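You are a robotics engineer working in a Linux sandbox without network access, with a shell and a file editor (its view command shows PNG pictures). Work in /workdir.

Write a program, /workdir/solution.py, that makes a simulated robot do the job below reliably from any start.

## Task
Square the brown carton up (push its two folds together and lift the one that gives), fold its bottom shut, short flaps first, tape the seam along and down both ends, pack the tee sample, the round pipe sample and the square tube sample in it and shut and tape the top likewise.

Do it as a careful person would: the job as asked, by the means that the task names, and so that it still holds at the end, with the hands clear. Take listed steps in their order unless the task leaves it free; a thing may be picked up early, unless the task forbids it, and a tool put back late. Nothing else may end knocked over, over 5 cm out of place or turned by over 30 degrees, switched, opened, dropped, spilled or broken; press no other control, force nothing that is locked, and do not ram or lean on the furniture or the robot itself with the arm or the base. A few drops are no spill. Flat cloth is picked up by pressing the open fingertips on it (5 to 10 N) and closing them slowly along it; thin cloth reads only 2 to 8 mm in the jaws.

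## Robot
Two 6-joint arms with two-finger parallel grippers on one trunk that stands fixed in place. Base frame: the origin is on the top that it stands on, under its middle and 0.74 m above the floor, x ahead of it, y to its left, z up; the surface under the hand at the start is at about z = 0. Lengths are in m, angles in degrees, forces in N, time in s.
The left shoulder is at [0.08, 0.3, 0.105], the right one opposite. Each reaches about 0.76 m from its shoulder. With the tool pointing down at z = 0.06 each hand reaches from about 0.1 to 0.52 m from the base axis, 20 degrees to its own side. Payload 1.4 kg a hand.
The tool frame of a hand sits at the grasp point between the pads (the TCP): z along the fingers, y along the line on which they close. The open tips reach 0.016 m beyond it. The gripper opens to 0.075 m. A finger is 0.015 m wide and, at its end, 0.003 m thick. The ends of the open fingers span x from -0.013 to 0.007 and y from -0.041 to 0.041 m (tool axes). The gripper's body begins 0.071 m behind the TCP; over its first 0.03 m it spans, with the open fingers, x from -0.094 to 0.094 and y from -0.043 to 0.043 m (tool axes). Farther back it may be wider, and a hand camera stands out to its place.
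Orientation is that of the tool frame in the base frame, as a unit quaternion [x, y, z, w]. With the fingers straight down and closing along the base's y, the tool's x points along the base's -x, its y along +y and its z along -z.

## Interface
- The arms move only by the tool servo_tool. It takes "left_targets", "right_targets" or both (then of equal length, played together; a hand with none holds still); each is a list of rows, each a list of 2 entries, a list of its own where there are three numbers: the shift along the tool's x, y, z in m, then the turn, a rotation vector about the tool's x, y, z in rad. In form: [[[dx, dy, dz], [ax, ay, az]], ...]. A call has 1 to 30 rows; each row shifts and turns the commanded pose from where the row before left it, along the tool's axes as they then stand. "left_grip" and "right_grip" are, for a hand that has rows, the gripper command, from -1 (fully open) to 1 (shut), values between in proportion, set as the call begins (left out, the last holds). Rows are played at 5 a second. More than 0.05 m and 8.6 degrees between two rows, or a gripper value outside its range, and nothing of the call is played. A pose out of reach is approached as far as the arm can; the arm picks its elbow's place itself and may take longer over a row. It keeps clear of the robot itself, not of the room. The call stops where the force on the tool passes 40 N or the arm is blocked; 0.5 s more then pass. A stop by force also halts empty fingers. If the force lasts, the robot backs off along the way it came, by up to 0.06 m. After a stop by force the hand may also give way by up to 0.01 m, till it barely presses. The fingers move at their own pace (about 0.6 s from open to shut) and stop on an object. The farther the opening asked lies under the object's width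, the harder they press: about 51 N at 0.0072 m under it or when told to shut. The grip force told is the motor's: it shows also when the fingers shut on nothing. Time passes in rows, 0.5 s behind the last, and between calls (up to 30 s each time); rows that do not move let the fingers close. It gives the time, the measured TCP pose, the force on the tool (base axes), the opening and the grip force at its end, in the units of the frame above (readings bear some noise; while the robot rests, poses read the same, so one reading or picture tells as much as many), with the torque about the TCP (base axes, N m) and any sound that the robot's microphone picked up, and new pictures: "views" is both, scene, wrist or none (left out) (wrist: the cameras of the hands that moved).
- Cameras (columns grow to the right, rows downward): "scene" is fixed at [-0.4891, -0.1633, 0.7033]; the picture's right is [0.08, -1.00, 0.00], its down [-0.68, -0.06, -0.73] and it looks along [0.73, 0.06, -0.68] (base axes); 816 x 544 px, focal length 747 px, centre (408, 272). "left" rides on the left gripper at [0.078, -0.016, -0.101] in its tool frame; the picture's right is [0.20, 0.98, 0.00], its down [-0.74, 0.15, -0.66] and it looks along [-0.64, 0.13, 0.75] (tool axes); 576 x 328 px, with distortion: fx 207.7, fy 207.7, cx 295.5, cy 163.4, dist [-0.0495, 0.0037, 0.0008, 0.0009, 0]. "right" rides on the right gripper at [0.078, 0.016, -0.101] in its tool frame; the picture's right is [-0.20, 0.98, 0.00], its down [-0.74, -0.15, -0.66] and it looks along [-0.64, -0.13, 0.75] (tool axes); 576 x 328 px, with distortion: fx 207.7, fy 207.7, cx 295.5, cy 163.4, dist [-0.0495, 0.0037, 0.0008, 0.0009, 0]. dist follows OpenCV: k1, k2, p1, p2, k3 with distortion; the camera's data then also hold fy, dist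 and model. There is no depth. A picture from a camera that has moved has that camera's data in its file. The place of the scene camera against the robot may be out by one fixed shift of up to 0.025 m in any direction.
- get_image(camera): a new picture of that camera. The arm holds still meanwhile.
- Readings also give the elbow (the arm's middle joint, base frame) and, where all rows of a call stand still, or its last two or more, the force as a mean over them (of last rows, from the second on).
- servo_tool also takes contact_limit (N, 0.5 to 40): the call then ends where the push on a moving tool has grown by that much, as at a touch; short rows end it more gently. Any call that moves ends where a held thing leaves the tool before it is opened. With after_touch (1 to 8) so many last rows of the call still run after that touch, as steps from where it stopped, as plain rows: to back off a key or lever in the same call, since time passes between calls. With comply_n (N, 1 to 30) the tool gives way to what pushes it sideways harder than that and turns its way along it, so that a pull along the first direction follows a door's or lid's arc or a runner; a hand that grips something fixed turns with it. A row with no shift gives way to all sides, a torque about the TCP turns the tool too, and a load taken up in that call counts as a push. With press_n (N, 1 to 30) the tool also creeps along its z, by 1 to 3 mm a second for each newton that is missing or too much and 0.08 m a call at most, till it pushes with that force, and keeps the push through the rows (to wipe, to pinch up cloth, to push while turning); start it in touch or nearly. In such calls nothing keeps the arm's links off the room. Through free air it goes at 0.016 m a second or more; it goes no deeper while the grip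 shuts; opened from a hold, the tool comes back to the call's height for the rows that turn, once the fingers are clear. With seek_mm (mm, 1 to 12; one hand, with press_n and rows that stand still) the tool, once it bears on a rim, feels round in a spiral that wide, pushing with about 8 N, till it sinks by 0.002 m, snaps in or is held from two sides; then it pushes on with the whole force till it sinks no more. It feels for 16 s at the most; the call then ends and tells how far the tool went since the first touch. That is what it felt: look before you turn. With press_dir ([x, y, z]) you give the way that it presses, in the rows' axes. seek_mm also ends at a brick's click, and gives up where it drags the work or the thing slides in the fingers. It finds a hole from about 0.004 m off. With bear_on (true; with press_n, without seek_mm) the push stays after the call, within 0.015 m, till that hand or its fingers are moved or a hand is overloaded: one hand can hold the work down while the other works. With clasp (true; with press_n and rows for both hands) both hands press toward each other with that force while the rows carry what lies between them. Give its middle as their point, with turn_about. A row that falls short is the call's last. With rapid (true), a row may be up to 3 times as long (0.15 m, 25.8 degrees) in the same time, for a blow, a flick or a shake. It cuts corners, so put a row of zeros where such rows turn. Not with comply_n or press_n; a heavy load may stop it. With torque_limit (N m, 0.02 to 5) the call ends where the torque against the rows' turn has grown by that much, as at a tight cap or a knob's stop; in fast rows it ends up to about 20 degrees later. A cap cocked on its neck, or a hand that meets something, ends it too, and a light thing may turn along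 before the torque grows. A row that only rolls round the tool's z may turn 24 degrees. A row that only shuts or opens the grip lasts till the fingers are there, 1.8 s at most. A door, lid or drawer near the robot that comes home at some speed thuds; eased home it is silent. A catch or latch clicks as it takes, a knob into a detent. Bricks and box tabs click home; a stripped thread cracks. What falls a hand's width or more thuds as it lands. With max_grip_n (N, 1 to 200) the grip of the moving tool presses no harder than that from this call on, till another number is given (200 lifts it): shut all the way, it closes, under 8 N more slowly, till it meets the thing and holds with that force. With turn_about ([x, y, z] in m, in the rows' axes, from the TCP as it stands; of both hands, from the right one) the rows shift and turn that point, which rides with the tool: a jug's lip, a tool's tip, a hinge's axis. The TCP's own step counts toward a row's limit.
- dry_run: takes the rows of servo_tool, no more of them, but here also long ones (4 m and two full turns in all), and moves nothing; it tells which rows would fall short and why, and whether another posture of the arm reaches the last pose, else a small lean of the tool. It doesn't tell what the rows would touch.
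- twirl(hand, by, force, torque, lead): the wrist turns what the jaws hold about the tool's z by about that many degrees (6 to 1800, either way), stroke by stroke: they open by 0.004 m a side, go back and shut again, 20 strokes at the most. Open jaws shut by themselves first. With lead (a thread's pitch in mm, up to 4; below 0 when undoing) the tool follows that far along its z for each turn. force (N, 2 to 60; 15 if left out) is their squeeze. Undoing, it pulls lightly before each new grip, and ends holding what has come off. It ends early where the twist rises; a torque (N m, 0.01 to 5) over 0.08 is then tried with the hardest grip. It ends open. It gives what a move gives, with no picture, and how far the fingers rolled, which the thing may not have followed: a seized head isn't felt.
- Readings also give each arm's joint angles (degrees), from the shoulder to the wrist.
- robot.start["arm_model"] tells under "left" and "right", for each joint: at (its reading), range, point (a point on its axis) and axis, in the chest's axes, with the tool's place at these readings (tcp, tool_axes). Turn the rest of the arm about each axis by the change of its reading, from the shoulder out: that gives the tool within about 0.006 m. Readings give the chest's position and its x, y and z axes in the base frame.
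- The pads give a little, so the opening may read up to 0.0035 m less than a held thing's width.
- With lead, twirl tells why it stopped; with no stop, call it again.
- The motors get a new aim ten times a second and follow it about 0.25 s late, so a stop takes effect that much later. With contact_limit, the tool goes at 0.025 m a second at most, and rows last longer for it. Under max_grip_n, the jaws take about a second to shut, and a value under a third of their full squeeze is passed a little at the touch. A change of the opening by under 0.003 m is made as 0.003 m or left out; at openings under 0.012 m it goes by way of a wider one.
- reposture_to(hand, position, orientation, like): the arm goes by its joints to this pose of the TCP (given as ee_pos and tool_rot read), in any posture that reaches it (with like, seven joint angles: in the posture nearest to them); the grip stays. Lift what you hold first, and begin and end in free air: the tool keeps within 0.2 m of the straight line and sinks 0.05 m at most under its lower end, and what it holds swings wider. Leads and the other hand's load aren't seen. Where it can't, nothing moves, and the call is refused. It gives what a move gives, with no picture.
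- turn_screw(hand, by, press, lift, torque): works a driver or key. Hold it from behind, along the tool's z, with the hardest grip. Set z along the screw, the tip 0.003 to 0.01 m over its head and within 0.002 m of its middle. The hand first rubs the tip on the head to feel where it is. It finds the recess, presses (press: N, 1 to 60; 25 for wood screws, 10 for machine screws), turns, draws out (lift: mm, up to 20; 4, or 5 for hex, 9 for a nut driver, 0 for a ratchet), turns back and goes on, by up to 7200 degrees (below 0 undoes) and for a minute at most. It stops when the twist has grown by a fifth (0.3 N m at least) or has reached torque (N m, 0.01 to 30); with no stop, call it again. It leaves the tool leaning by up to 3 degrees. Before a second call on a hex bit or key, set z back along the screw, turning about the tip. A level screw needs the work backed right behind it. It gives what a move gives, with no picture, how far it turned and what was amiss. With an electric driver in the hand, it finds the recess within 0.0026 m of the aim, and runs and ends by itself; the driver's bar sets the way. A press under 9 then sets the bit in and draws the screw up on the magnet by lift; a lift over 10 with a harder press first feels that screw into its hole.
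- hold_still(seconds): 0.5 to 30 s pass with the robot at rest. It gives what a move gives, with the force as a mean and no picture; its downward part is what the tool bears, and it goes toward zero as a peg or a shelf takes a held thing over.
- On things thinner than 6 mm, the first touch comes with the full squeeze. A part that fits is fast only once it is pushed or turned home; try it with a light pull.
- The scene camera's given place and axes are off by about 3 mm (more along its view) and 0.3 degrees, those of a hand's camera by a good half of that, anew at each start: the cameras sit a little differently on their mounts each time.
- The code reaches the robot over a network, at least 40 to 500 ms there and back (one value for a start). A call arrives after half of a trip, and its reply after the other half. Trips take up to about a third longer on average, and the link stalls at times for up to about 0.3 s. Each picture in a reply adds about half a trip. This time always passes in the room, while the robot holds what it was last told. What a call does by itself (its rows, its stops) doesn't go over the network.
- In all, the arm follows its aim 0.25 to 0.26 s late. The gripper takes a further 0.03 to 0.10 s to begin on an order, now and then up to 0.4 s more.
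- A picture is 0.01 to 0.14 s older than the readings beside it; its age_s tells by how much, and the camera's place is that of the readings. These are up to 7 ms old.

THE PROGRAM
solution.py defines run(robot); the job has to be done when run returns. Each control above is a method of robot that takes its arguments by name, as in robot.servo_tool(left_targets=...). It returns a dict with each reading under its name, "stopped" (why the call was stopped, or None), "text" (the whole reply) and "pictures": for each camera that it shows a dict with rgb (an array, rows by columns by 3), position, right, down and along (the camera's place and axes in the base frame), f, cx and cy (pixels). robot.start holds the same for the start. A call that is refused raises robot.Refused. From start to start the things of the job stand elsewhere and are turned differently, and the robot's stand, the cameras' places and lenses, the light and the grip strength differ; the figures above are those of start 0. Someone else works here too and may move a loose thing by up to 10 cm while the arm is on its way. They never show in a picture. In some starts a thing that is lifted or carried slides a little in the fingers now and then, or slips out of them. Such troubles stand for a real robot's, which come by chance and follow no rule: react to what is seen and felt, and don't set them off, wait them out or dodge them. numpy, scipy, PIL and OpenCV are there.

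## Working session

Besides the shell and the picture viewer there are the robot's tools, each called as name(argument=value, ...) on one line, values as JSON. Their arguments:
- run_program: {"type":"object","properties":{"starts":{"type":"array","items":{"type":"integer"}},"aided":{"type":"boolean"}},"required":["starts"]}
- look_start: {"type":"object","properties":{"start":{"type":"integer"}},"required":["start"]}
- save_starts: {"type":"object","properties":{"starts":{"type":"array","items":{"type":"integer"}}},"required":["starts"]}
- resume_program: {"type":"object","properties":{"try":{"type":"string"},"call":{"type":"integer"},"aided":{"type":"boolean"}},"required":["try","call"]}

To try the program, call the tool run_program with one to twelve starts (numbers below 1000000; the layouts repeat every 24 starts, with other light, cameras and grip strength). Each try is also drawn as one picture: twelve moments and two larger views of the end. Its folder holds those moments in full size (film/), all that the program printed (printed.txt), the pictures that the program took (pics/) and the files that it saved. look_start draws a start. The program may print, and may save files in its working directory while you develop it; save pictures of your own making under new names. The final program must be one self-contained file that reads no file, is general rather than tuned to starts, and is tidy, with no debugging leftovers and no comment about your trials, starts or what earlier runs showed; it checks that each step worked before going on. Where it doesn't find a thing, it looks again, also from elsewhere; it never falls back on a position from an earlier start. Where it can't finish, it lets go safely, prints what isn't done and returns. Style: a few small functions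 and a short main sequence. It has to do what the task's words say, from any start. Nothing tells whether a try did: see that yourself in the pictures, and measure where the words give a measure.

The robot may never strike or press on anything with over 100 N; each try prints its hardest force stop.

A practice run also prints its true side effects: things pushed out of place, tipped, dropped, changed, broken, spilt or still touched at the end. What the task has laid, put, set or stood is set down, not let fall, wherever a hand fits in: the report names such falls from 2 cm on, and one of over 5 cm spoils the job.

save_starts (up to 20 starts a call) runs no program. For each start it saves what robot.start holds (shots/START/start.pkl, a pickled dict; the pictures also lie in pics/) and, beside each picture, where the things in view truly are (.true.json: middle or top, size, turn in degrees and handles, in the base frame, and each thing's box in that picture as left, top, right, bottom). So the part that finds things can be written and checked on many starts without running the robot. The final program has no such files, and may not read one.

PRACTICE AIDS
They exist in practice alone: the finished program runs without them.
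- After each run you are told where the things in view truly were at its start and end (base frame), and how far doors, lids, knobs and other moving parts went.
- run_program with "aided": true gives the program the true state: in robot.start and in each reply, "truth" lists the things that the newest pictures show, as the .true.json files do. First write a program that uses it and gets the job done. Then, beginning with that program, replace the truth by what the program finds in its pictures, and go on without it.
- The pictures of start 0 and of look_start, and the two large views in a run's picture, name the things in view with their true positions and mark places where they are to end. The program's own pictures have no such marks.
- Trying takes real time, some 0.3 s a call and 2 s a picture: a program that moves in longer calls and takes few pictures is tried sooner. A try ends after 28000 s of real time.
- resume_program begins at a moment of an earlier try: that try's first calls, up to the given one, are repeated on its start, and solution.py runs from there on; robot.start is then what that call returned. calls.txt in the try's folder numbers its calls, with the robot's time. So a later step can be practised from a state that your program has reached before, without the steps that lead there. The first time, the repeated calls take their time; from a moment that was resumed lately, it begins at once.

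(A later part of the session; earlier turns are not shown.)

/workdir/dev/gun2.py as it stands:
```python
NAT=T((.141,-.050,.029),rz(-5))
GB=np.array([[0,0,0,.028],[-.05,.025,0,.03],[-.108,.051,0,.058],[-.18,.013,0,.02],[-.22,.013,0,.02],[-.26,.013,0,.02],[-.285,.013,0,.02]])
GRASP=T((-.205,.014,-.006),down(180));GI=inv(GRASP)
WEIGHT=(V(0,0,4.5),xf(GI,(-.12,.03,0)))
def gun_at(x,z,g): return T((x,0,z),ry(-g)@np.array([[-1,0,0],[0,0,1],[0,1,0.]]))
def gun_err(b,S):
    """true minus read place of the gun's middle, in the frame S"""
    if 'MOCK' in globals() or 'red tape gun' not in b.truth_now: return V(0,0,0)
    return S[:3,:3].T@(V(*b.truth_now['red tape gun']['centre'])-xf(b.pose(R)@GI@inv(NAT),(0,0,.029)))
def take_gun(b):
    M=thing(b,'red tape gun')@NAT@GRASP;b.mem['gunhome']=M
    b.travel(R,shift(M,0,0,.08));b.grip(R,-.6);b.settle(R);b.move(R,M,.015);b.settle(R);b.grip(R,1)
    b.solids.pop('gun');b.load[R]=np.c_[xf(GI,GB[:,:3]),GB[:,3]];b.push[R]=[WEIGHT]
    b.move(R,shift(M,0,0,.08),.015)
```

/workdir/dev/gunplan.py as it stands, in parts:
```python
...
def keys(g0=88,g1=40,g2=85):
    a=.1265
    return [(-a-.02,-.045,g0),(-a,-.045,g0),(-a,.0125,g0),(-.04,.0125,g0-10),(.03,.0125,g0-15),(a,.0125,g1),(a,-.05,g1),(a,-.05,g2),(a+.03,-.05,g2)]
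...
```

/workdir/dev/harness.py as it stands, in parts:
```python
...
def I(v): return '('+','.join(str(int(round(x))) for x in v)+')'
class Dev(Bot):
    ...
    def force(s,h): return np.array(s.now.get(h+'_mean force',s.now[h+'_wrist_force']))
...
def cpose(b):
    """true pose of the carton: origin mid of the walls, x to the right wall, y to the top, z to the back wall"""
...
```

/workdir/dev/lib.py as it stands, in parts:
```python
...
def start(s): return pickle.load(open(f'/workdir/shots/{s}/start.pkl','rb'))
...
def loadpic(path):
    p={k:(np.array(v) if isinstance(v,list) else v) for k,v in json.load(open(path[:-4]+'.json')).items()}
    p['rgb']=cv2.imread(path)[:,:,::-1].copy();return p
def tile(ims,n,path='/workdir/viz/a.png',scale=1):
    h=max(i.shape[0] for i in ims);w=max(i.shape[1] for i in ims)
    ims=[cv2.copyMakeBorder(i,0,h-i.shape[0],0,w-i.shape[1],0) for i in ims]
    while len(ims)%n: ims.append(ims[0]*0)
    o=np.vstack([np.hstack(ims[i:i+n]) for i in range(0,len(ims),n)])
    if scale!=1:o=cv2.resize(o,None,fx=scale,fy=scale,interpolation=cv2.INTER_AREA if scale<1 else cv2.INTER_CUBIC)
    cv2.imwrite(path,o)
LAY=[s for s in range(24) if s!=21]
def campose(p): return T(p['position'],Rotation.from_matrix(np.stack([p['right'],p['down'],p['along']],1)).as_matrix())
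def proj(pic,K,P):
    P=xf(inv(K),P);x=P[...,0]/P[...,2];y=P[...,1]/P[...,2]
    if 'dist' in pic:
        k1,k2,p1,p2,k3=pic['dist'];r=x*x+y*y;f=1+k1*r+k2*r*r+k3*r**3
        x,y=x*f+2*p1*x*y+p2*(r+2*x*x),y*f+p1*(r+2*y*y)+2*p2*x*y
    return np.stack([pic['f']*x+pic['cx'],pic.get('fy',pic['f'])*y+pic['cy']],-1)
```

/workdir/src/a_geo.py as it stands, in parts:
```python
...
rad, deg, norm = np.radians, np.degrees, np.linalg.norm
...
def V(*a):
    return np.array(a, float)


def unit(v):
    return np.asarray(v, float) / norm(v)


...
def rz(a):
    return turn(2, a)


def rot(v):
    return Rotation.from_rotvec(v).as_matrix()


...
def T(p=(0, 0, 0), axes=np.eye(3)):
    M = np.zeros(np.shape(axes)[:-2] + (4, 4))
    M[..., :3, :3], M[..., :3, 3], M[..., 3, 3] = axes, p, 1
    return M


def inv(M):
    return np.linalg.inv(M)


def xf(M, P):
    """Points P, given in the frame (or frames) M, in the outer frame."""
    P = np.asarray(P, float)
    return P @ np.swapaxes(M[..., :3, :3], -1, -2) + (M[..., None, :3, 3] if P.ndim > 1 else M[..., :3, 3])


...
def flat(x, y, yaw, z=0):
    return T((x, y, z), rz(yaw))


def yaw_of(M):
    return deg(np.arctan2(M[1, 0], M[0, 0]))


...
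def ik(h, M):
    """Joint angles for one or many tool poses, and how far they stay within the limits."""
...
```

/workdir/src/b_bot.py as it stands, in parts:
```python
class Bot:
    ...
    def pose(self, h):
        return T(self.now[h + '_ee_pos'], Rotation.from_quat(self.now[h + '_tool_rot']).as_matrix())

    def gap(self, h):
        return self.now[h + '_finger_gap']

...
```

View /workdir/viz/a.png

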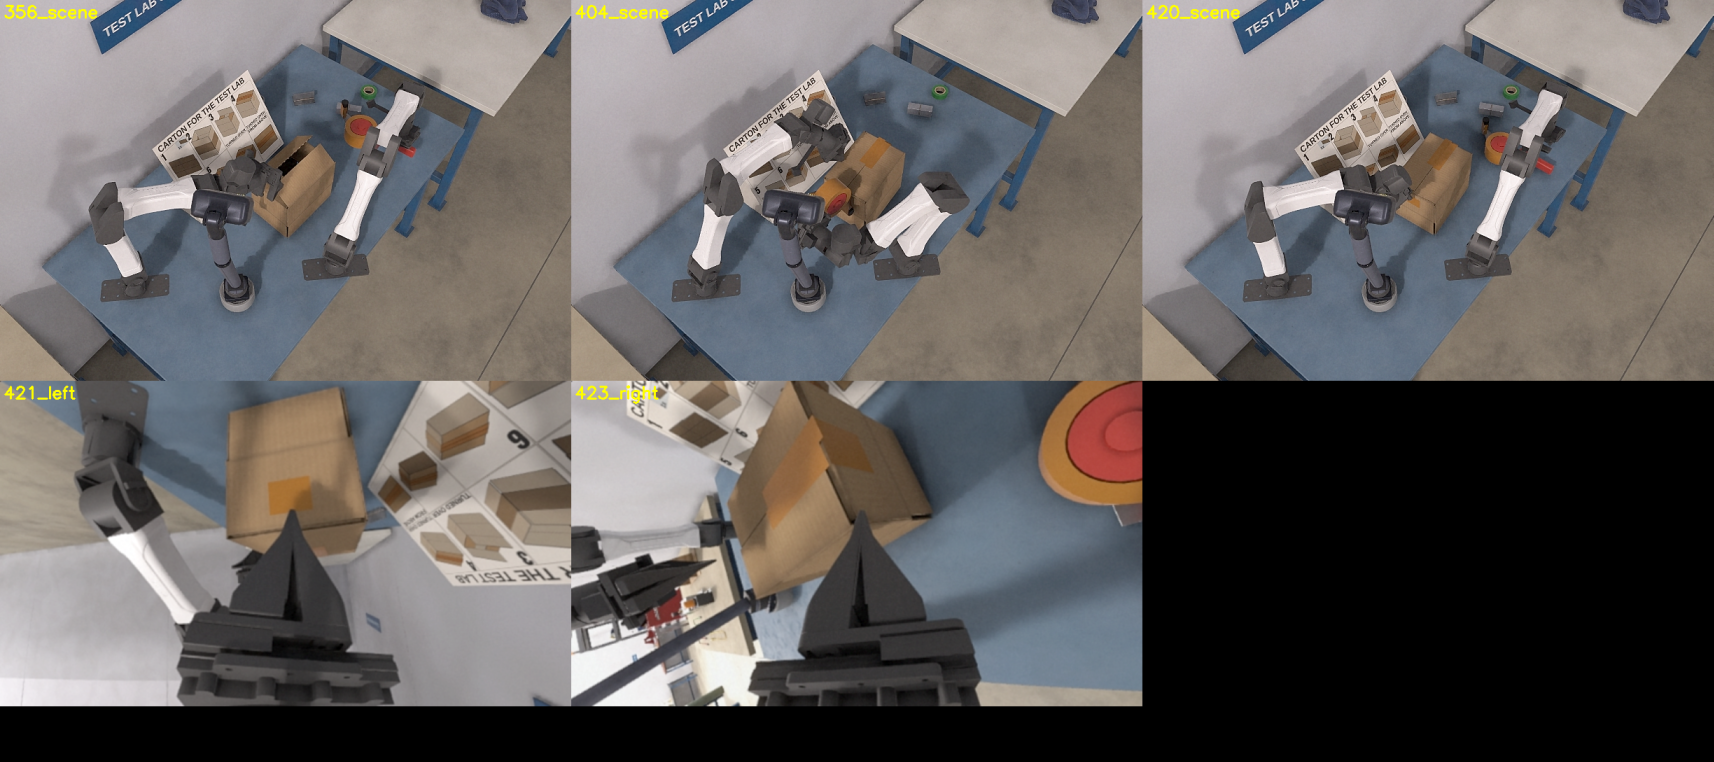

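```bash
cd /workdir && cat > dev/gunhist.py <<'E'
import sys;sys.path.insert(0,'/workdir/dev')
from lib import *
exec(open('/workdir/dev/harness.py').read());exec(open('/workdir/dev/up.py').read());exec(open('/workdir/dev/gun2.py').read())
d=sorted(glob.glob(f'/workdir/runs/{sys.argv[1]}*'))[0];seen=set()
for _,s in pickle.load(open(d+'/log.pkl','rb')):
    if s['n'] in seen or not int(sys.argv[2])<=s['n']<=int(sys.argv[3]): continue
    seen.add(s['n']);b=Dev.__new__(Dev);b.__dict__.update(s);b.now=s['r'];b.truth_now=s.get('seen',s['truth'])
    t=b.truth_now.get('red tape gun');C=cpose(b)
    if not t or C is None or 'handles' not in t: continue
    Q=flat(*C[:2,3],yaw_of(C))@T((0,0,.1795),rz(180));G=inv(Q)@b.pose(R)@GI@inv(NAT)
    c,h=xf(inv(Q),t['centre']),xf(inv(Q),t['handles'][0]);a=unit(h-c);r=G[:3,:3]@unit((-.0938,-.0173,0));D=rot(np.cross(r,a));A=D@G[:3,:3]
    ro=c+A@V(.141,-.05,0);rr=xf(G,(.141,-.05,.029));cm=xf(inv(Q)@b.sent[R]@GI,(0,0,0))
    print(s['n'],'true',I(ro*1000),'read',I(rr*1000),'cmd',I(cm*1000),'lean',I([deg(np.arcsin(A[2,2])),deg(np.arcsin(G[2,2,]))]),'toe',I([deg(np.arcsin(A[0,2]))]),'gam',I([deg(np.arctan2(-A[2,0],-A[0,0])),deg(np.arctan2(-G[2,0],-G[0,0]))]),t['yaw'],t['tilt'],'F',I(Q[:3,:3].T@b.force(R)))
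E
python3 dev/gunhist.py 061 305 338; echo; python3 dev/gunhist.py 060 321 336; echo;python3 dev/gunhist.py 058 308 325
```

```text
305 true (-128,-5,-50) read (-144,-7,-56) cmd (-156,-14,-39) lean (-2,-4) toe (0) gam (96,88) 118.0 91 F (-7,-1,-1)
306 true (-126,-3,-49) read (-137,-5,-58) cmd (-72,7,-46) lean (-1,-4) toe (-1) gam (96,89) 118.0 91 F (-3,0,-6)
307 true (-126,-3,-49) read (-136,-5,-58) cmd (-55,8,-53) lean (-1,-4) toe (0) gam (96,89) 117.0 92 F (-14,0,-1)
308 true (-126,-4,-18) read (-135,-6,-23) cmd (-59,6,-6) lean (-2,-4) toe (0) gam (94,87) 106.0 92 F (-9,3,-9)
309 true (-126,-1,-11) read (-136,-6,-16) cmd (-73,1,0) lean (-1,-4) toe (0) gam (91,85) 88.0 91 F (-7,2,-8)
310 true (-126,-2,-10) read (-136,-6,-14) cmd (-73,1,3) lean (-1,-4) toe (0) gam (91,85) 91.0 91 F (-7,4,-11)
311 true (-127,-3,-5) read (-136,-6,-10) cmd (-73,1,6) lean (-1,-4) toe (0) gam (91,85) 87.0 91 F (-4,2,-10)
312 true (-119,-4,6) read (-131,-8,0) cmd (-74,1,8) lean (-2,-4) toe (0) gam (92,86) 88.0 92 F (-4,3,-6)
313 true (-91,-3,11) read (-104,-6,3) cmd (-73,1,13) lean (-1,-4) toe (-2) gam (98,90) 124.0 91 F (-3,2,-4)
314 true (-63,4,11) read (-83,-5,9) cmd (-75,5,-20) lean (0,-4) toe (0) gam (85,77) -43.0 90 F (-2,2,10)
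315 true (-56,7,12) read (-75,-7,14) cmd (-27,23,-50) lean (-1,-5) toe (2) gam (73,66) -47.0 91 F (-4,1,10)
316 true (-56,4,11) read (-74,-11,13) cmd (-27,18,-50) lean (-1,-5) toe (2) gam (72,66) -48.0 91 F (-2,2,10)
317 true (-56,4,11) read (-74,-11,13) cmd (-27,18,-50) lean (-1,-5) toe (2) gam (72,66) -48.0 91 F (-2,1,10)
318 true (-56,4,11) read (-74,-12,13) cmd (-27,18,-50) lean (-1,-5) toe (2) gam (72,66) -48.0 91 F (-2,2,9)
319 true (-56,4,11) read (-74,-12,13) cmd (-27,19,-50) lean (-1,-5) toe (2) gam (72,66) -48.0 91 F (-3,1,10)
320 true (-56,4,11) read (-74,-12,13) cmd (-27,19,-50) lean (-1,-5) toe (2) gam (72,66) -48.0 91 F (-2,2,9)
321 true (-56,4,11) read (-74,-12,13) cmd (-27,19,-50) lean (-1,-5) toe (2) gam (72,66) -48.0 91 F (-3,2,9)
322 true (-16,10,12) read (-27,-12,20) cmd (0,33,-51) lean (0,-5) toe (3) gam (65,60) -51.0 90 F (-4,-1,9)
323 true (26,16,12) read (26,-7,17) cmd (29,12,-19) lean (1,-4) toe (3) gam (59,58) -53.0 88 F (-3,1,6)
324 true (60,18,12) read (63,-4,14) cmd (77,1,-6) lean (1,-4) toe (4) gam (55,54) -54.0 89 F (-3,-3,7)
325 true (70,17,11) read (74,-4,14) cmd (89,-2,-3) lean (0,-4) toe (4) gam (53,52) -53.0 90 F (-4,-2,9)
326 true (75,19,12) read (78,-4,14) cmd (99,-3,1) lean (0,-4) toe (5) gam (52,52) -53.0 89 F (-3,-2,4)
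327 true (83,18,11) read (85,-4,15) cmd (109,-4,6) lean (0,-4) toe (5) gam (52,51) -53.0 89 F (-4,-2,1)
328 true (90,19,11) read (94,-3,15) cmd (117,-5,8) lean (0,-4) toe (5) gam (51,52) -53.0 89 F (-4,-2,1)
329 true (99,16,11) read (101,-3,15) cmd (126,-4,8) lean (0,-4) toe (4) gam (51,52) -53.0 89 F (-3,-2,0)
330 true (104,18,12) read (109,-2,15) cmd (134,-4,8) lean (0,-4) toe (5) gam (51,52) -53.0 89 F (-5,-1,1)
331 true (130,16,2) read (133,-3,6) cmd (143,-4,8) lean (0,-4) toe (4) gam (54,55) -53.0 89 F (-1,-3,-2)
332 true (135,15,-16) read (135,-5,-10) cmd (131,-5,1) lean (-2,-4) toe (4) gam (35,36) -51.0 91 F (-1,-2,0)
333 true (127,20,-13) read (121,2,-7) cmd (80,27,22) lean (-2,-4) toe (5) gam (32,32) -52.0 91 F (3,-2,0)
334 true (128,19,-14) read (120,1,-7) cmd (79,23,20) lean (-2,-4) toe (10) gam (32,32) -53.0 91 F (12,0,-1)
335 true (128,13,-36) read (120,-5,-29) cmd (79,21,-5) lean (-2,-4) toe (11) gam (32,32) -52.0 91 F (11,-1,0)
336 true (129,11,-64) read (120,-6,-55) cmd (78,22,-31) lean (-2,-4) toe (13) gam (34,33) -52.0 91 F (6,1,0)
337 true (128,10,-63) read (120,-9,-56) cmd (78,15,-28) lean (-2,-4) toe (13) gam (43,41) -52.0 91 F (7,3,-8)
338 true (131,11,-63) read (122,-12,-56) cmd (73,15,-31) lean (0,-5) toe (13) gam (51,49) -52.0 90 F (9,4,-7)

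321 true (-53,3,11) read (-70,-10,13) cmd (-24,20,-47) lean (-1,-5) toe (2) gam (73,67) -46.0 91 F (-3,1,8)
322 true (-10,8,12) read (-14,-13,21) cmd (-7,9,-21) lean (-2,-6) toe (3) gam (56,53) -48.0 91 F (-3,-1,8)
323 true (28,12,11) read (30,-7,17) cmd (46,-5,-3) lean (-2,-5) toe (4) gam (45,45) -50.0 90 F (-4,-3,8)
324 true (73,13,11) read (73,-4,16) cmd (89,-5,5) lean (-2,-4) toe (4) gam (35,36) -51.0 90 F (-3,-4,5)
325 true (80,12,12) read (81,-4,17) cmd (94,-5,9) lean (-2,-4) toe (4) gam (33,33) -51.0 90 F (-2,-3,3)
326 true (86,12,11) read (86,-3,17) cmd (106,-6,16) lean (-3,-4) toe (4) gam (32,33) -51.0 90 F (-6,0,-4)
327 true (94,12,11) read (94,-3,17) cmd (114,-6,16) lean (-2,-4) toe (4) gam (32,33) -51.0 90 F (-5,-1,-4)
328 true (101,14,12) read (101,-4,17) cmd (122,-6,15) lean (-2,-4) toe (4) gam (32,33) -51.0 90 F (-6,-1,-5)
329 true (111,13,11) read (111,-3,17) cmd (130,-5,15) lean (-2,-4) toe (4) gam (32,33) -51.0 90 F (-5,0,-4)
330 true (132,13,-5) read (132,-3,1) cmd (139,-5,15) lean (-2,-4) toe (4) gam (37,37) -51.0 90 F (-6,1,-8)
331 true (124,14,3) read (119,-1,9) cmd (104,8,14) lean (-3,-4) toe (4) gam (31,31) -50.0 91 F (3,-3,4)
332 true (122,10,4) read (118,-3,9) cmd (97,13,8) lean (-3,-4) toe (2) gam (29,29) -49.0 91 F (5,0,6)
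333 true (122,5,4) read (119,-16,9) cmd (97,14,-18) lean (-4,-5) toe (1) gam (23,24) -47.0 91 F (8,-1,11)
334 true (128,29,-50) read (121,-8,-43) cmd (99,13,-40) lean (-1,-4) toe (8) gam (26,26) -55.0 88 F (2,0,-1)
335 true (128,35,-64) read (122,-2,-59) cmd (101,4,-37) lean (1,-4) toe (11) gam (40,40) -60.0 86 F (5,3,-9)
336 true (128,34,-63) read (124,-3,-60) cmd (98,4,-39) lean (3,-4) toe (10) gam (49,48) -60.0 85 F (5,3,-9)

308 true (-71,5,13) read (-83,1,3) cmd (-89,-4,27) lean (0,-3) toe (-3) gam (103,96) 132.0 91 F (-1,1,-10)
309 true (-72,4,27) read (-87,-1,19) cmd (-99,-8,46) lean (-1,-3) toe (-3) gam (100,92) 130.0 91 F (-1,3,-10)
310 true (-41,8,24) read (-54,1,16) cmd (-65,-4,28) lean (0,-3) toe (-3) gam (98,91) 134.0 90 F (-5,2,0)
311 true (-12,13,11) read (-25,8,0) cmd (-12,17,-19) lean (1,-1) toe (-3) gam (102,95) 140.0 89 F (-4,2,8)
312 true (-5,11,11) read (-19,8,-1) cmd (-12,15,-19) lean (1,-1) toe (-3) gam (104,97) 141.0 88 F (-3,2,9)
313 true (-5,11,11) read (-19,8,-1) cmd (-12,15,-19) lean (1,-1) toe (-3) gam (104,97) 141.0 88 F (-4,0,8)
314 true (-5,11,11) read (-19,8,-1) cmd (-12,15,-19) lean (1,-1) toe (-3) gam (104,97) 141.0 88 F (-3,0,8)
315 true (-5,11,11) read (-19,8,-1) cmd (-12,15,-19) lean (1,-1) toe (-3) gam (104,97) 141.0 88 F (-3,1,8)
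316 true (-6,12,11) read (-19,8,-1) cmd (-12,15,-19) lean (2,-1) toe (-3) gam (104,97) 141.0 88 F (-3,0,7)
317 true (-5,14,11) read (-18,8,-1) cmd (-12,15,-19) lean (2,-1) toe (-3) gam (104,97) 142.0 88 F (-3,1,8)
318 true (26,13,12) read (13,-2,9) cmd (48,38,-48) lean (0,-4) toe (-2) gam (83,78) -46.0 90 F (-5,2,12)
319 true (65,5,11) read (68,-15,17) cmd (67,11,-31) lean (-2,-7) toe (0) gam (67,66) -43.0 92 F (-4,0,8)
320 true (149,9,-27) read (153,-9,-21) cmd (151,-11,-11) lean (-1,-5) toe (2) gam (53,53) -48.0 90 F (-2,-3,0)
321 true (156,8,-23) read (158,-10,-15) cmd (162,-14,6) lean (-2,-5) toe (1) gam (46,47) -47.0 91 F (-6,-1,-8)
322 true (142,16,-15) read (141,0,-9) cmd (138,0,2) lean (-2,-4) toe (4) gam (40,40) -51.0 90 F (-2,-2,-1)
323 true (128,23,-16) read (125,8,-11) cmd (104,17,4) lean (-2,-4) toe (6) gam (37,37) -53.0 91 F (1,-3,0)
324 true (127,22,-67) read (124,9,-61) cmd (104,17,-46) lean (-2,-4) toe (6) gam (37,36) -53.0 91 F (0,-1,1)
325 true (132,12,-57) read (132,-4,-53) cmd (96,7,-39) lean (-1,-5) toe (3) gam (58,58) -49.0 90 F (7,4,-6)
```

```bash
cd /workdir && cat > dev/rect.py <<'E'
import sys;sys.path.insert(0,'/workdir/dev')
from lib import *
def rectify(pic,F,x0,x1,y0,y1,res=.0005,K=None):
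    X,Y=np.meshgrid(np.arange(x0,x1,res),np.arange(y1,y0,-res));P=xf(F,np.stack([X,Y,X*0],-1).reshape(-1,3))
    uv=proj(pic,campose(pic) if K is None else K,P).reshape(*X.shape,2).astype(np.float32)
    return cv2.remap(pic['rgb'][:,:,::-1].copy(),uv[...,0],uv[...,1],cv2.INTER_CUBIC)
E
python3 - <<'E'
import sys;sys.path.insert(0,'/workdir/dev')
from rect import *
ims=[]
for f,S in (('061_start12/pics/420_scene',flat(.321,-.192,-38,.179)),('061_start12/pics/423_right',flat(.321,-.192,-38,.179)),('060_start12/pics/417_scene',flat(.309,-.195,-46,.179)),('060_start12/pics/420_right',flat(.309,-.195,-46,.179)),('058_start12/pics/390_scene',flat(.309,-.197,-48,.179))):
    ims.append(rectify(loadpic(f'runs/{f}.png'),S,-.15,.15,-.1,.1))
ims.append(cv2.resize(cv2.imread('runs/061_start12/pics/421_left.png')[0:200,250:550],None,fx=2,fy=2))
tile([(255*np.clip(i/200.,0,1)).astype(np.uint8) for i in ims],2)
for s in LAY:
    p=start(s)['pictures']['scene'];print(s,np.round(p['position'],2),round(p['f']),p['rgb'].shape[:2],end=' | ')
E
```

```text
0 [-0.49 -0.16  0.7 ] 747 (544, 816) | 1 [-0.77 -0.13  0.89] 747 (544, 816) | 2 [-0.33 -0.29  0.85] 681 (544, 816) | 3 [-1.01  0.07  1.23] 747 (544, 816) | 4 [-0.69 -0.23  1.02] 747 (544, 816) | 5 [-0.25 -0.06  0.94] 710 (544, 816) | 6 [-0.47 -0.    0.67] 658 (544, 816) | 7 [-0.48  0.04  0.64] 653 (544, 816) | 8 [-0.44  0.02  0.71] 673 (544, 816) | 9 [-0.41 -0.36  1.18] 747 (544, 816) | 10 [-0.23  0.48  0.7 ] 747 (544, 816) | 11 [-0.18  0.38  0.95] 659 (544, 816) | 12 [-0.64 -0.07  1.45] 747 (544, 816) | 13 [-0.53 -0.4   1.16] 747 (544, 816) | 14 [-0.71  0.34  1.33] 747 (544, 816) | 15 [-0.71 -0.3   1.47] 747 (544, 816) | 16 [-0.44 -0.35  1.25] 747 (544, 816) | 17 [ 0.31 -1.32  1.42] 747 (544, 816) | 18 [-0.53 -0.23  1.2 ] 747 (544, 816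) | 19 [-0.23 -0.14  0.94] 639 (544, 816) | 20 [-0.76 -0.51  0.8 ] 747 (544, 816) | 22 [-0.14  0.83  0.99] 747 (544, 816) | 23 [-0.67  0.05  1.53] 747 (544, 816) | 
```

View /workdir/viz/a.png

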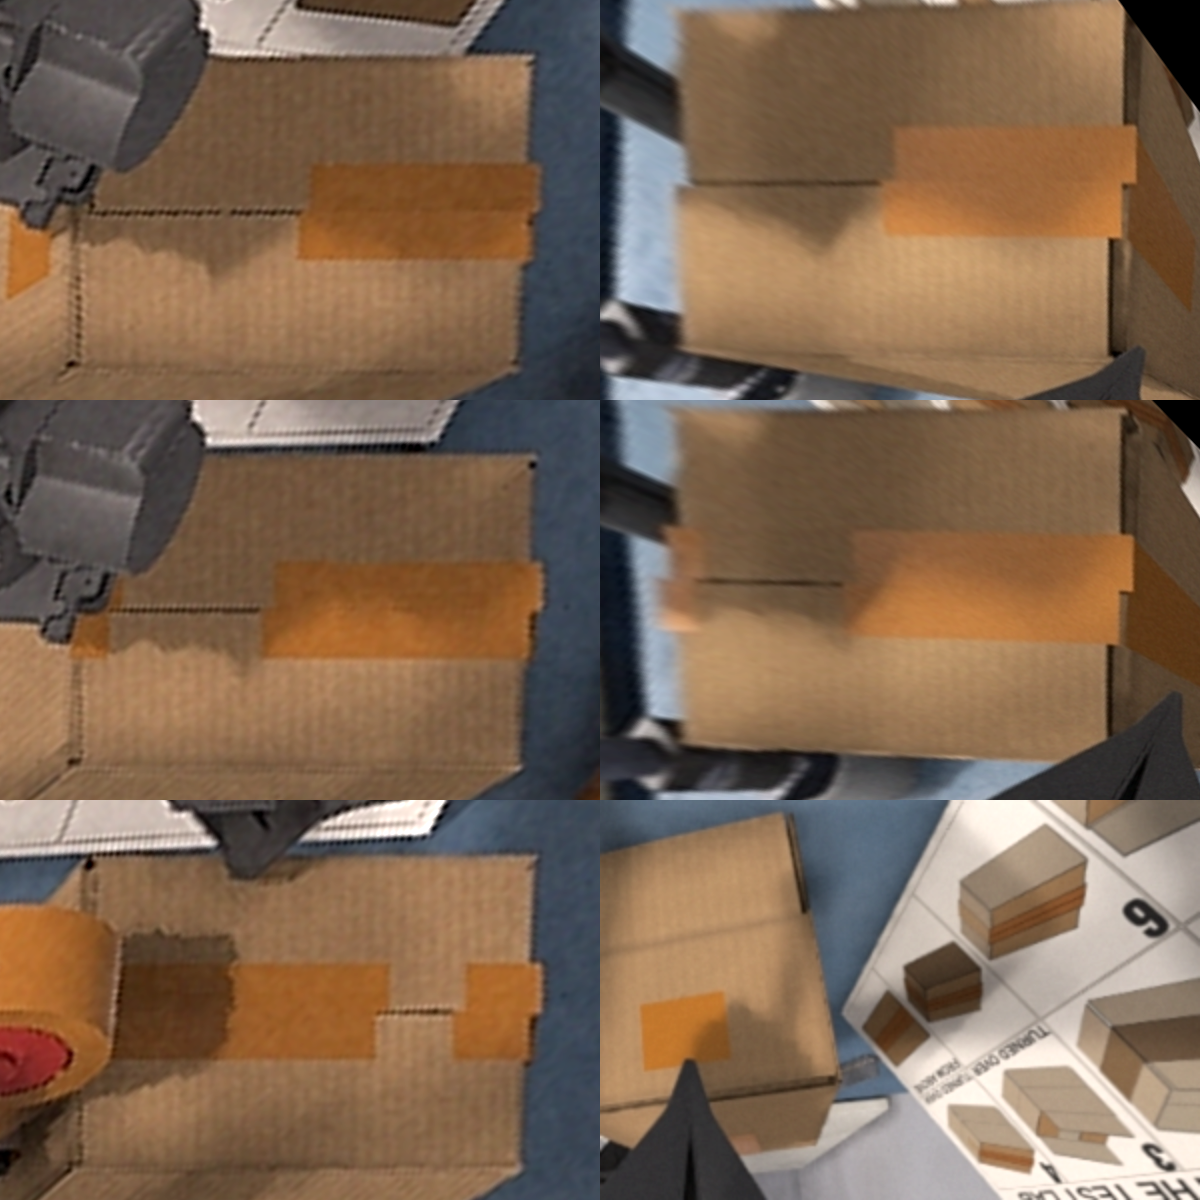

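```bash
cd /workdir
cat > /tmp/t.py <<'E'
import sys;sys.path.insert(0,'/workdir/dev')
from lib import *
exec(open('/workdir/dev/harness.py').read());exec(open('/workdir/dev/up.py').read());exec(open('/workdir/dev/gun2.py').read())
for run,a,z in(('056',280,292),('061',300,349),('060',337,347)):
  d=sorted(glob.glob(f'/workdir/runs/{run}*'))[0];seen=set()
  for _,s in pickle.load(open(d+'/log.pkl','rb')):
    if s['n'] in seen or not a<=s['n']<=z: continue
    seen.add(s['n']);b=Dev.__new__(Dev);b.__dict__.update(s);b.now=s['r'];b.truth_now=s.get('seen',s['truth'])
    t=b.truth_now.get('red tape gun')
    if not t or 'handles' not in t or (316<s['n']<322) or 324<s['n']<330: continue
    G=inv(b.pose(R)@GI@inv(NAT));c,h=xf(G,t['centre'])-(0,0,.029),xf(G,t['handles'][0])-(-.0938,-.0173,.029)
    print(run,s['n'],'centre',I(c*1000),'handle',I(h*1000),'q',I(ik(R,b.pose(R))[0]),'dq',I(ik(R,b.sent[R])[0]-ik(R,b.pose(R))[0]),round(b.gap(R)*1000,1))
E
python3 /tmp/t.py
```

```text
056 280 centre (-1,-8,-1) handle (-1,-6,-1) q (-37,41,71,68,0,97) dq (0,1,1,-3,0,0) 59.5
056 281 centre (2,0,-1) handle (2,0,-1) q (-38,42,71,67,0,97) dq (0,2,-1,-3,0,2) 59.5
056 282 centre (-2,11,0) handle (-1,10,-1) q (-37,42,71,65,0,98) dq (0,2,-1,-1,0,1) 59.5
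056 283 centre (-2,4,0) handle (-2,9,-1) q (-37,42,70,65,0,99) dq (0,1,-1,-1,0,1) 21.8
056 284 centre (-3,3,-2) handle (-3,8,-1) q (-37,42,53,82,0,99) dq (0,1,-3,2,-3,0) 21.8
056 285 centre (-3,3,-1) handle (-4,8,-1) q (-37,42,53,83,0,99) dq (0,1,-3,2,-3,0) 21.8
056 286 centre (-3,3,-1) handle (-4,8,-1) q (-37,42,53,83,0,99) dq (0,1,-3,2,-3,0) 21.8
056 287 centre (-3,3,-1) handle (-4,9,-1) q (-37,42,53,83,0,99) dq (0,1,-3,2,-3,0) 21.8
056 288 centre (-3,3,-1) handle (-4,9,-1) q (-37,42,53,83,0,99) dq (0,1,-3,2,-3,0) 21.8
056 289 centre (-3,3,-1) handle (-3,8,-1) q (-37,42,53,83,0,99) dq (0,1,-3,2,-3,0) 21.8
056 290 centre (-3,3,-1) handle (-3,8,-1) q (-37,42,53,83,0,99) dq (0,1,-3,1,-3,0) 21.8
056 291 centre (-4,3,-1) handle (-4,8,-1) q (-37,42,53,83,0,99) dq (0,1,-2,1,-3,0) 21.8
056 292 centre (-4,3,-1) handle (-4,8,-1) q (-37,42,53,83,0,99) dq (0,1,-3,1,-3,0) 21.8
061 300 centre (-4,3,-1) handle (-4,8,-2) q (-37,42,53,83,0,99) dq (0,0,-2,1,-3,0) 21.8
061 301 centre (1,4,-4) handle (0,17,-9) q (-31,-10,120,-33,-72,17) dq (0,-2,0,-5,-1,1) 21.8
061 302 centre (1,4,-5) handle (-1,18,-9) q (-31,-10,120,-34,-74,17) dq (0,-2,0,-5,0,1) 21.8
061 303 centre (1,4,-4) handle (0,17,-9) q (-31,-10,120,-34,-74,18) dq (0,-2,0,-5,2,1) 21.8
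061 304 centre (1,4,-5) handle (0,17,-8) q (-31,-10,120,-34,-74,17) dq (0,-2,0,-3,1,0) 21.8
061 305 centre (2,3,-4) handle (0,17,-9) q (-30,-15,123,-31,-72,16) dq (0,-2,0,-3,1,0) 21.8
061 306 centre (-1,6,-4) handle (-2,18,-8) q (-30,-15,123,-30,-73,16) dq (1,0,-1,1,-5,11) 21.8
061 307 centre (-1,6,-4) handle (-3,18,-8) q (-30,-16,123,-29,-72,16) dq (2,-2,1,3,-5,10) 21.8
061 308 centre (1,7,-3) handle (-1,17,-6) q (-30,-18,117,-23,-72,15) dq (2,-2,-2,6,-5,9) 21.8
061 309 centre (1,6,-2) handle (0,17,-7) q (-29,-19,116,-18,-71,11) dq (1,-2,-2,3,-4,8) 21.8
061 310 centre (1,6,-3) handle (0,16,-7) q (-29,-19,115,-17,-71,11) dq (1,-2,-2,3,-5,9) 21.8
061 311 centre (1,6,-3) handle (0,16,-7) q (-29,-19,114,-16,-70,11) dq (1,-1,-2,3,-5,9) 21.8
061 312 centre (0,5,-2) handle (-1,16,-7) q (-29,-19,113,-16,-71,13) dq (1,-1,-2,4,-5,7) 21.8
061 313 centre (0,5,-3) handle (-2,17,-7) q (-28,-19,112,-14,-72,17) dq (1,-1,-2,3,-3,3) 21.8
061 314 centre (1,0,0) handle (0,13,-7) q (-21,-35,117,-2,-64,1) dq (0,1,2,5,0,-3) 21.8
061 315 centre (-1,-2,4) handle (-1,9,-4) q (-9,-46,121,6,-51,-13) dq (0,1,3,10,-1,2) 21.8
061 316 centre (0,-2,4) handle (0,8,-4) q (-9,-46,121,7,-51,-13) dq (0,1,3,10,-1,2) 21.8
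061 322 centre (4,-3,8) handle (5,4,-3) q (22,-54,122,16,-21,-23) dq (1,1,3,10,1,3) 21.8
061 323 centre (4,1,9) handle (5,3,-1) q (66,-54,122,17,23,-29) dq (1,1,2,4,1,3) 21.8
061 324 centre (4,2,8) handle (5,3,-1) q (90,-48,124,9,48,-35) dq (1,1,2,1,1,4) 21.8
061 330 centre (4,-1,7) handle (5,-2,-2) q (103,-39,124,-3,61,-40) dq (1,0,0,-2,1,4) 21.8
061 331 centre (4,0,7) handle (4,-2,-2) q (105,-37,124,-5,63,-37) dq (0,0,-1,-1,0,1) 21.8
061 332 centre (2,-6,8) handle (3,-7,-2) q (112,-24,135,-33,69,-61) dq (1,0,0,-2,0,-3) 21.8
061 333 centre (-2,-7,7) handle (-2,-7,-1) q (112,-23,136,-36,70,-65) dq (0,0,0,3,5,-8) 21.8
061 334 centre (-2,-8,7) handle (-1,-8,-2) q (112,-25,137,-35,70,-65) dq (-2,-2,1,6,3,-6) 21.8
061 335 centre (-1,-8,7) handle (-1,-7,-3) q (111,-27,143,-36,68,-62) dq (-2,-1,1,1,4,-8) 21.8
061 336 centre (0,-8,6) handle (0,-6,-3) q (110,-27,148,-42,68,-62) dq (-2,0,1,2,4,-8) 21.8
061 337 centre (0,-6,7) handle (1,-5,-3) q (107,-35,147,-33,65,-53) dq (-1,-1,-2,5,3,-7) 21.8
061 338 centre (2,-6,8) handle (3,-4,-4) q (104,-43,144,-21,61,-44) dq (-2,-1,-2,5,4,-7) 21.8
061 339 centre (4,-4,9) handle (6,-3,-3) q (107,-36,143,-26,63,-44) dq (1,0,-3,-3,1,-3) 21.8
061 340 centre (4,-4,10) handle (5,-3,-2) q (104,-35,113,2,61,-37) dq (-1,0,-2,0,-1,-1) 21.8
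061 341 centre (4,-4,11) handle (5,-3,-2) q (104,-35,113,2,61,-37) dq (-1,0,-2,-1,-1,-1) 21.8
061 342 centre (3,-4,11) handle (5,-3,-2) q (104,-35,113,2,61,-37) dq (0,0,-2,-1,-1,-1) 21.8
061 343 centre (10,-1,11) handle (10,3,-5) q (71,-45,103,24,28,-12) dq (-1,-1,-2,-3,-1,0) 21.8
061 344 centre (-3,3,2) handle (-3,9,-4) q (-33,36,53,80,1,93) dq (0,0,-2,1,-4,2) 21.8
061 345 centre (-2,3,2) handle (-2,8,-3) q (-37,41,53,85,0,97) dq (0,0,-2,2,-4,1) 21.8
061 346 centre (-3,3,1) handle (-2,8,-3) q (-38,41,69,70,0,98) dq (0,-1,0,-1,-4,0) 21.8
061 347 centre (-2,3,3) handle (-1,9,-2) q (-38,42,70,68,1,98) dq (0,1,1,-2,-2,0) 21.8
061 348 centre (-3,2,-1) handle (-3,7,-1) q (-38,42,70,68,0,98) dq (0,0,1,-2,-1,0) 59.8
061 349 centre (-5,12,-82) handle (-6,18,-82) q (-38,41,53,84,0,98) dq (0,1,-1,3,-1,0) 59.8
060 337 centre (3,-2,13) handle (5,-2,-7) q (110,-30,141,-32,66,-46) dq (1,0,-3,-2,0,-3) 21.8
060 338 centre (1,-3,14) handle (3,-4,-4) q (108,-31,112,-2,64,-38) dq (0,0,-3,0,-1,-1) 21.8
060 339 centre (1,-2,14) handle (3,-4,-4) q (108,-31,112,-1,64,-38) dq (0,0,-2,0,-1,-1) 21.8
060 340 centre (2,-3,15) handle (3,-4,-4) q (108,-31,112,-1,64,-38) dq (0,0,-2,0,-1,-1) 21.8
060 341 centre (6,2,14) handle (8,4,-7) q (82,-43,104,21,39,-13) dq (-1,-1,-3,-2,-2,0) 21.8
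060 342 centre (-5,5,4) handle (-4,10,-7) q (-31,34,53,75,3,96) dq (0,0,-2,0,-4,1) 21.8
060 343 centre (-3,3,6) handle (-3,9,-6) q (-38,41,53,85,0,98) dq (0,0,-2,2,-4,1) 21.8
060 344 centre (-3,4,5) handle (-3,9,-6) q (-38,41,69,69,-1,98) dq (0,-1,0,0,-4,0) 21.8
060 345 centre (-2,3,7) handle (-1,9,-4) q (-38,42,71,68,1,98) dq (0,1,1,-1,-1,0) 21.8
060 346 centre (0,-11,-2) handle (0,-8,-2) q (-38,42,71,71,0,98) dq (0,1,1,-4,-1,1) 59.5
060 347 centre (-2,12,-84) handle (-2,14,-84) q (-38,41,52,84,0,98) dq (0,1,-1,3,-1,0) 59.8
```

```bash
cd /workdir && cat dev/cal.py; cat shots/12/pics/000_right.true.json | python3 -c "
import json,sys;d=json.load(sys.stdin);print({k:v for k,v in d.items() if k!='things'});[print(t) for t in d['things']]"; cat shots/12/pics/000_right.json; python3 -c "
import pickle;s=pickle.load(open('shots/12/start.pkl','rb'));print(s.keys());print(s['arm_model']['right'])"; nproc; free -g
```

```text
exec(open('/workdir/dev/lib.py').read())
from scipy.optimize import least_squares
CORN=np.array([[i,j,k] for i in(-1,1) for j in(-1,1) for k in(-1,1)],float)
def boxes(D,yaw,s=(.003,.003,.0375)):
    o={}
    for n,t in D.items():
        if n.startswith('brown carton') and 'centre' in t:
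            w=n.split();l=.11 if len(w)==2 or w[2] in('front','back') else .075
            half=(l-(s[0] if l>.1 else s[1]),s[2],.002) if 'flap' in n else (l,.05,.002)
            o[n]=t['centre']+CORN*abs(xf(T((0,0,0),rz(yaw)),CORN*half)).max(0)
    return o
def flatyaw(D):
    P=[(V(*D[a]['centre'])-D[b]['centre']) for a,b in[(f'brown carton {k} top flap',f'brown carton {k} bottom flap') for k in('left','right','front','back')] if a in D and b in D]
    P+=[rz(90)@(V(*D[a]['centre'])-D[b]['centre']) for a,b in[('brown carton back'+k,'brown carton left'+k) for k in(' wall',' top flap',' bottom flap')] if a in D and b in D]
    v=np.sum(P,0);return deg(np.arctan2(v[1],v[0]))-90
def resid(pic,K,D,B):
    h,w=pic['rgb'].shape[:2] if 'rgb' in pic else (328,576);r=[]
    for n,P in B.items():
        if 'box' not in D.get(n,()): continue
        uv=proj(pic,K,P);m=np.r_[uv.min(0),uv.max(0)];b=V(*D[n]['box'])
        if b[0]>1 and b[1]>1 and b[2]<w-2 and b[3]<h-2: r+=list(m-b)
    return np.array(r)
def solve(pic,D,B):
    K=campose(pic)
    if len(resid(pic,K,D,B))<12: return None
    o=least_squares(lambda x:resid(pic,K@T(x[:3],rot(x[3:])),D,B),np.zeros(6),loss='soft_l1');return K@T(o.x[:3],rot(o.x[3:])),o.fun
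if __name__=='__main__':
  for s in LAY[:12]:
    A=truth(s);B=boxes(A,flatyaw(A));S=start(s)
    for c in('scene','right','left'):
        r=solve(S['pictures'][c],things(s,c),B)
        if r: K=campose(S['pictures'][c]);print(s,c,len(r[1]),I((r[0]-K)[:3,3]*1000),deg(rotvec(r[0][:3,:3]@K[:3,:3].T)).round(1),r[1].std().round(2),r[1].reshape(-1,4).mean(0).round(1))
{'time_s': 0.0}
{'name': 'tee sample', 'centre': [0.763, -0.298, 0.018], 'size': [0.08, 0.048, 0.036], 'yaw': 95.0, 'tilt': 0, 'foot_top_z': [0.0, 0.036], 'box': [305, 253, 346, 275]}
{'name': 'brown carton inside', 'top': [0.145, -0.155, 0.079], 'size': [0.208, 0.138], 'yaw': -72.0}
{'name': 'round pipe sample', 'centre': [0.749, -0.124, 0.019], 'size': [0.048, 0.048, 0.038], 'yaw': 77.0, 'tilt': 0, 'foot_top_z': [0.0, 0.038]}
{'name': 'square tube sample', 'centre': [0.68, -0.454, 0.015], 'size': [0.09, 0.03, 0.03], 'yaw': -110.0, 'tilt': 0, 'foot_top_z': [0.0, 0.03], 'box': [251, 241, 266, 253]}
{'name': 'brown carton back top flap', 'centre': [0.318, -0.257, 0.011], 'handles': [[0.346, -0.248, 0.011]], 'moves': 'turns', 'axis': [-0.3, 0.95, 0.0], 'pivot': [0.282, -0.269, 0.011], 'now': 0.0, 'shut_open': [90.0, 0.0], 'box': [197, -20, 453, 90]}
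{'name': 'brown carton back wall', 'centre': [0.233, -0.284, 0.011], 'moves': 'turns', 'axis': [-0.95, -0.3, 0.0], 'pivot': [0.267, -0.389, 0.009], 'now': 178.0, 'shut_open': [90.0, 0.0], 'box': [173, -21, 241, 16]}
{'name': 'red tape gun', 'centre': [0.471, -0.48, 0.029], 'size': [0.307, 0.125, 0.058], 'yaw': 50.0, 'tilt': 0, 'foot_top_z': [0.0, 0.058], 'handles': [[0.424, -0.563, 0.029]], 'box': [35, 117, 263, 249]}
{'name': 'leaflet', 'centre': [0.466, 0.017, 0.133], 'size': [0.42, 0.193, 0.265], 'yaw': -43.0, 'tilt': 0, 'foot_top_z': [0.0, 0.265], 'box': [406, 3, 596, 347]}
{'name': 'brown carton front top flap', 'centre': [0.273, -0.114, 0.002], 'handles': [[0.301, -0.105, 0.002]], 'moves': 'turns', 'axis': [0.3, -0.95, 0.0], 'pivot': [0.236, -0.126, 0.002], 'now': 0.0, 'shut_open': [90.0, 0.0]}
{'name': 'brown carton back bottom flap', 'centre': [0.149, -0.311, 0.011], 'handles': [[0.131, -0.354, 0.011]], 'moves': 'turns', 'axis': [0.3, -0.95, 0.0], 'pivot': [0.185, -0.299, 0.011], 'now': 0.0, 'shut_open': [90.0, 0.0]}
{'name': 'brown carton left top flap', 'centre': [0.258, -0.082, 0.008], 'handles': [[0.287, -0.073, 0.008]], 'moves': 'turns', 'axis': [-0.3, 0.95, -0.03], 'pivot': [0.222, -0.094, 0.008], 'now': 0.0, 'shut_open': [90.0, 0.0]}
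{'name': 'brown carton left wall', 'centre': [0.177, -0.108, 0.008], 'moves': 'turns', 'axis': [-0.95, -0.3, 0.0], 'pivot': [0.2, -0.179, 0.009], 'now': 2.0, 'shut_open': [90.0, 0.0]}
{'name': 'brown carton front bottom flap', 'centre': [0.103, -0.168, 0.002], 'handles': [[0.064, -0.143, 0.002]], 'moves': 'turns', 'axis': [-0.3, 0.95, 0.0], 'pivot': [0.14, -0.157, 0.002], 'now': 0.0, 'shut_open': [90.0, 0.0]}
{'name': 'brown carton left bottom flap', 'centre': [0.096, -0.133, 0.008], 'handles': [[0.075, -0.165, 0.009]], 'moves': 'turns', 'axis': [0.3, -0.95, 0.03], 'pivot': [0.133, -0.122, 0.008], 'now': 0.0, 'shut_open': [90.0, 0.0]}
{"position": [0.3243, -0.2783, 0.2239], "right": [0.2072, 0.9782, 0.0087], "down": [0.7507, -0.1646, 0.6398], "along": [0.6274, -0.126, -0.7684], "f": 207.7, "cx": 295.5, "cy": 163.4, "fy": 207.7, "dist": [-0.0495, 0.0037, 0.0008, 0.0009, 0], "model": "radial", "age_s": 0.039}dict_keys(['stopped', 'text', 'time', 'left_ee_pos', 'left_tool_rot', 'left_wrist_force', 'left_moment', 'left_finger_gap', 'left_gripper_force', 'left_joint angles', 'left_elbow', 'right_ee_pos', 'right_tool_rot', 'right_wrist_force', 'right_moment', 'right_finger_gap', 'right_gripper_force', 'right_joint angles', 'right_elbow', 'chest position', 'chest axes', 'pictures', 'arm_model'])
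{'at': [0.61, 26.03, 0.0, 73.59, 81.44, 89.3, 0.86], 'range': [[-148.0, 173.0], [-88.0, 118.0], [0.0, 0.0], [2.0, 175.0], [-88.0, 88.0], [2.0, 178.0], [-118.0, 118.0]], 'point': [[0.06, -0.3, -0.0409], [0.08, -0.2998, 0.0], [0.08, -0.2998, 0.0], [0.1959, -0.2985, 0.2372], [0.4474, -0.2958, 0.2554], [0.4855, -0.2955, 0.1807], [0.4454, -0.2955, 0.1461]], 'axis': [[0.0, 0.0, 1.0], [-0.0107, 0.9999, 0.0], [0.0, 0.0, 0.0], [-0.0107, 0.9999, 0.0], [-0.0107, 0.9999, 0.0], [-0.9998, -0.0107, 0.0187], [-0.0188, 0.012, -0.9998]], 'slides': [False, False, False, False, False, False, False], 'tcp': [0.3989, -0.2937, 0.016], 'tool_axes': [[-0.9998, 0.0043, 0.0189], [0.0045, 0.9999, 0.0119], [-0.0188, 0.012, -0.9998]]}
2
               total        used        free      shared  buff/cache   available
Mem:               3           0           3           0           0           3
Swap:              0           0           0
```

```bash
cd /workdir && python3 dev/cal.py; cat runs/061*/calls.txt | tail -3; ls runs/061*/pics | head
```

```text
0 scene 36 (-4,-28,85) [ 2.5  2.3 -0.6] 18.19 [ -0.5 -13.9  14.4   2. ]
1 scene 28 (24,-81,231) [1.  7.  4.3] 12.52 [-3.2 -9.7  9.5  2.9]
2 scene 36 (-133,-42,30) [ 6.6 -4.5 -6.6] 16.86 [ -1.9 -10.1   6.6   3. ]
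3 scene 36 (263,-6,746) [-0.6 19.2  3.3] 10.33 [-3.2 -7.   3.8  2.7]
4 scene 36 (-138,-37,-56) [ 4.1 -5.9 -3.2] 13.0 [-0.7 -7.8  9.   2.7]
5 scene 36 (295,402,58) [-21.4  17.2  -2.2] 12.91 [-0.7 -8.1  4.   0.5]
6 scene 36 (66,-1,354) [-0.3 15.1  3.9] 16.72 [-8.6 -8.8 13.5  4.2]
7 scene 36 (244,470,270) [-22.2  23.6  -6.1] 17.38 [-7.1 -7.   7.3  5.3]
8 scene 36 (260,446,202) [-22.6  21.4  -4.8] 17.66 [-8.9 -8.5  8.7  5.6]
9 scene 32 (-345,-294,-149) [ 15.6 -13.6  -4.2] 16.09 [-3.6 -9.7 14.4  8.9]
10 scene 32 (-96,141,38) [-5.1 -2.3 -1.1] 19.84 [ -1.9 -17.5  10.2   8. ]
11 scene 28 (-361,169,42) [ -0.7 -16.5  -5.5] 17.19 [-4.7 -8.6  0.6  8. ]
352 629.6 s get_image
353 633.6 s servo_tool
354 633.6 s get_image
356_scene.json
356_scene.png
404_scene.json
404_scene.png
420_scene.json
420_scene.png
421_left.json
421_left.png
423_right.json
423_right.png
```

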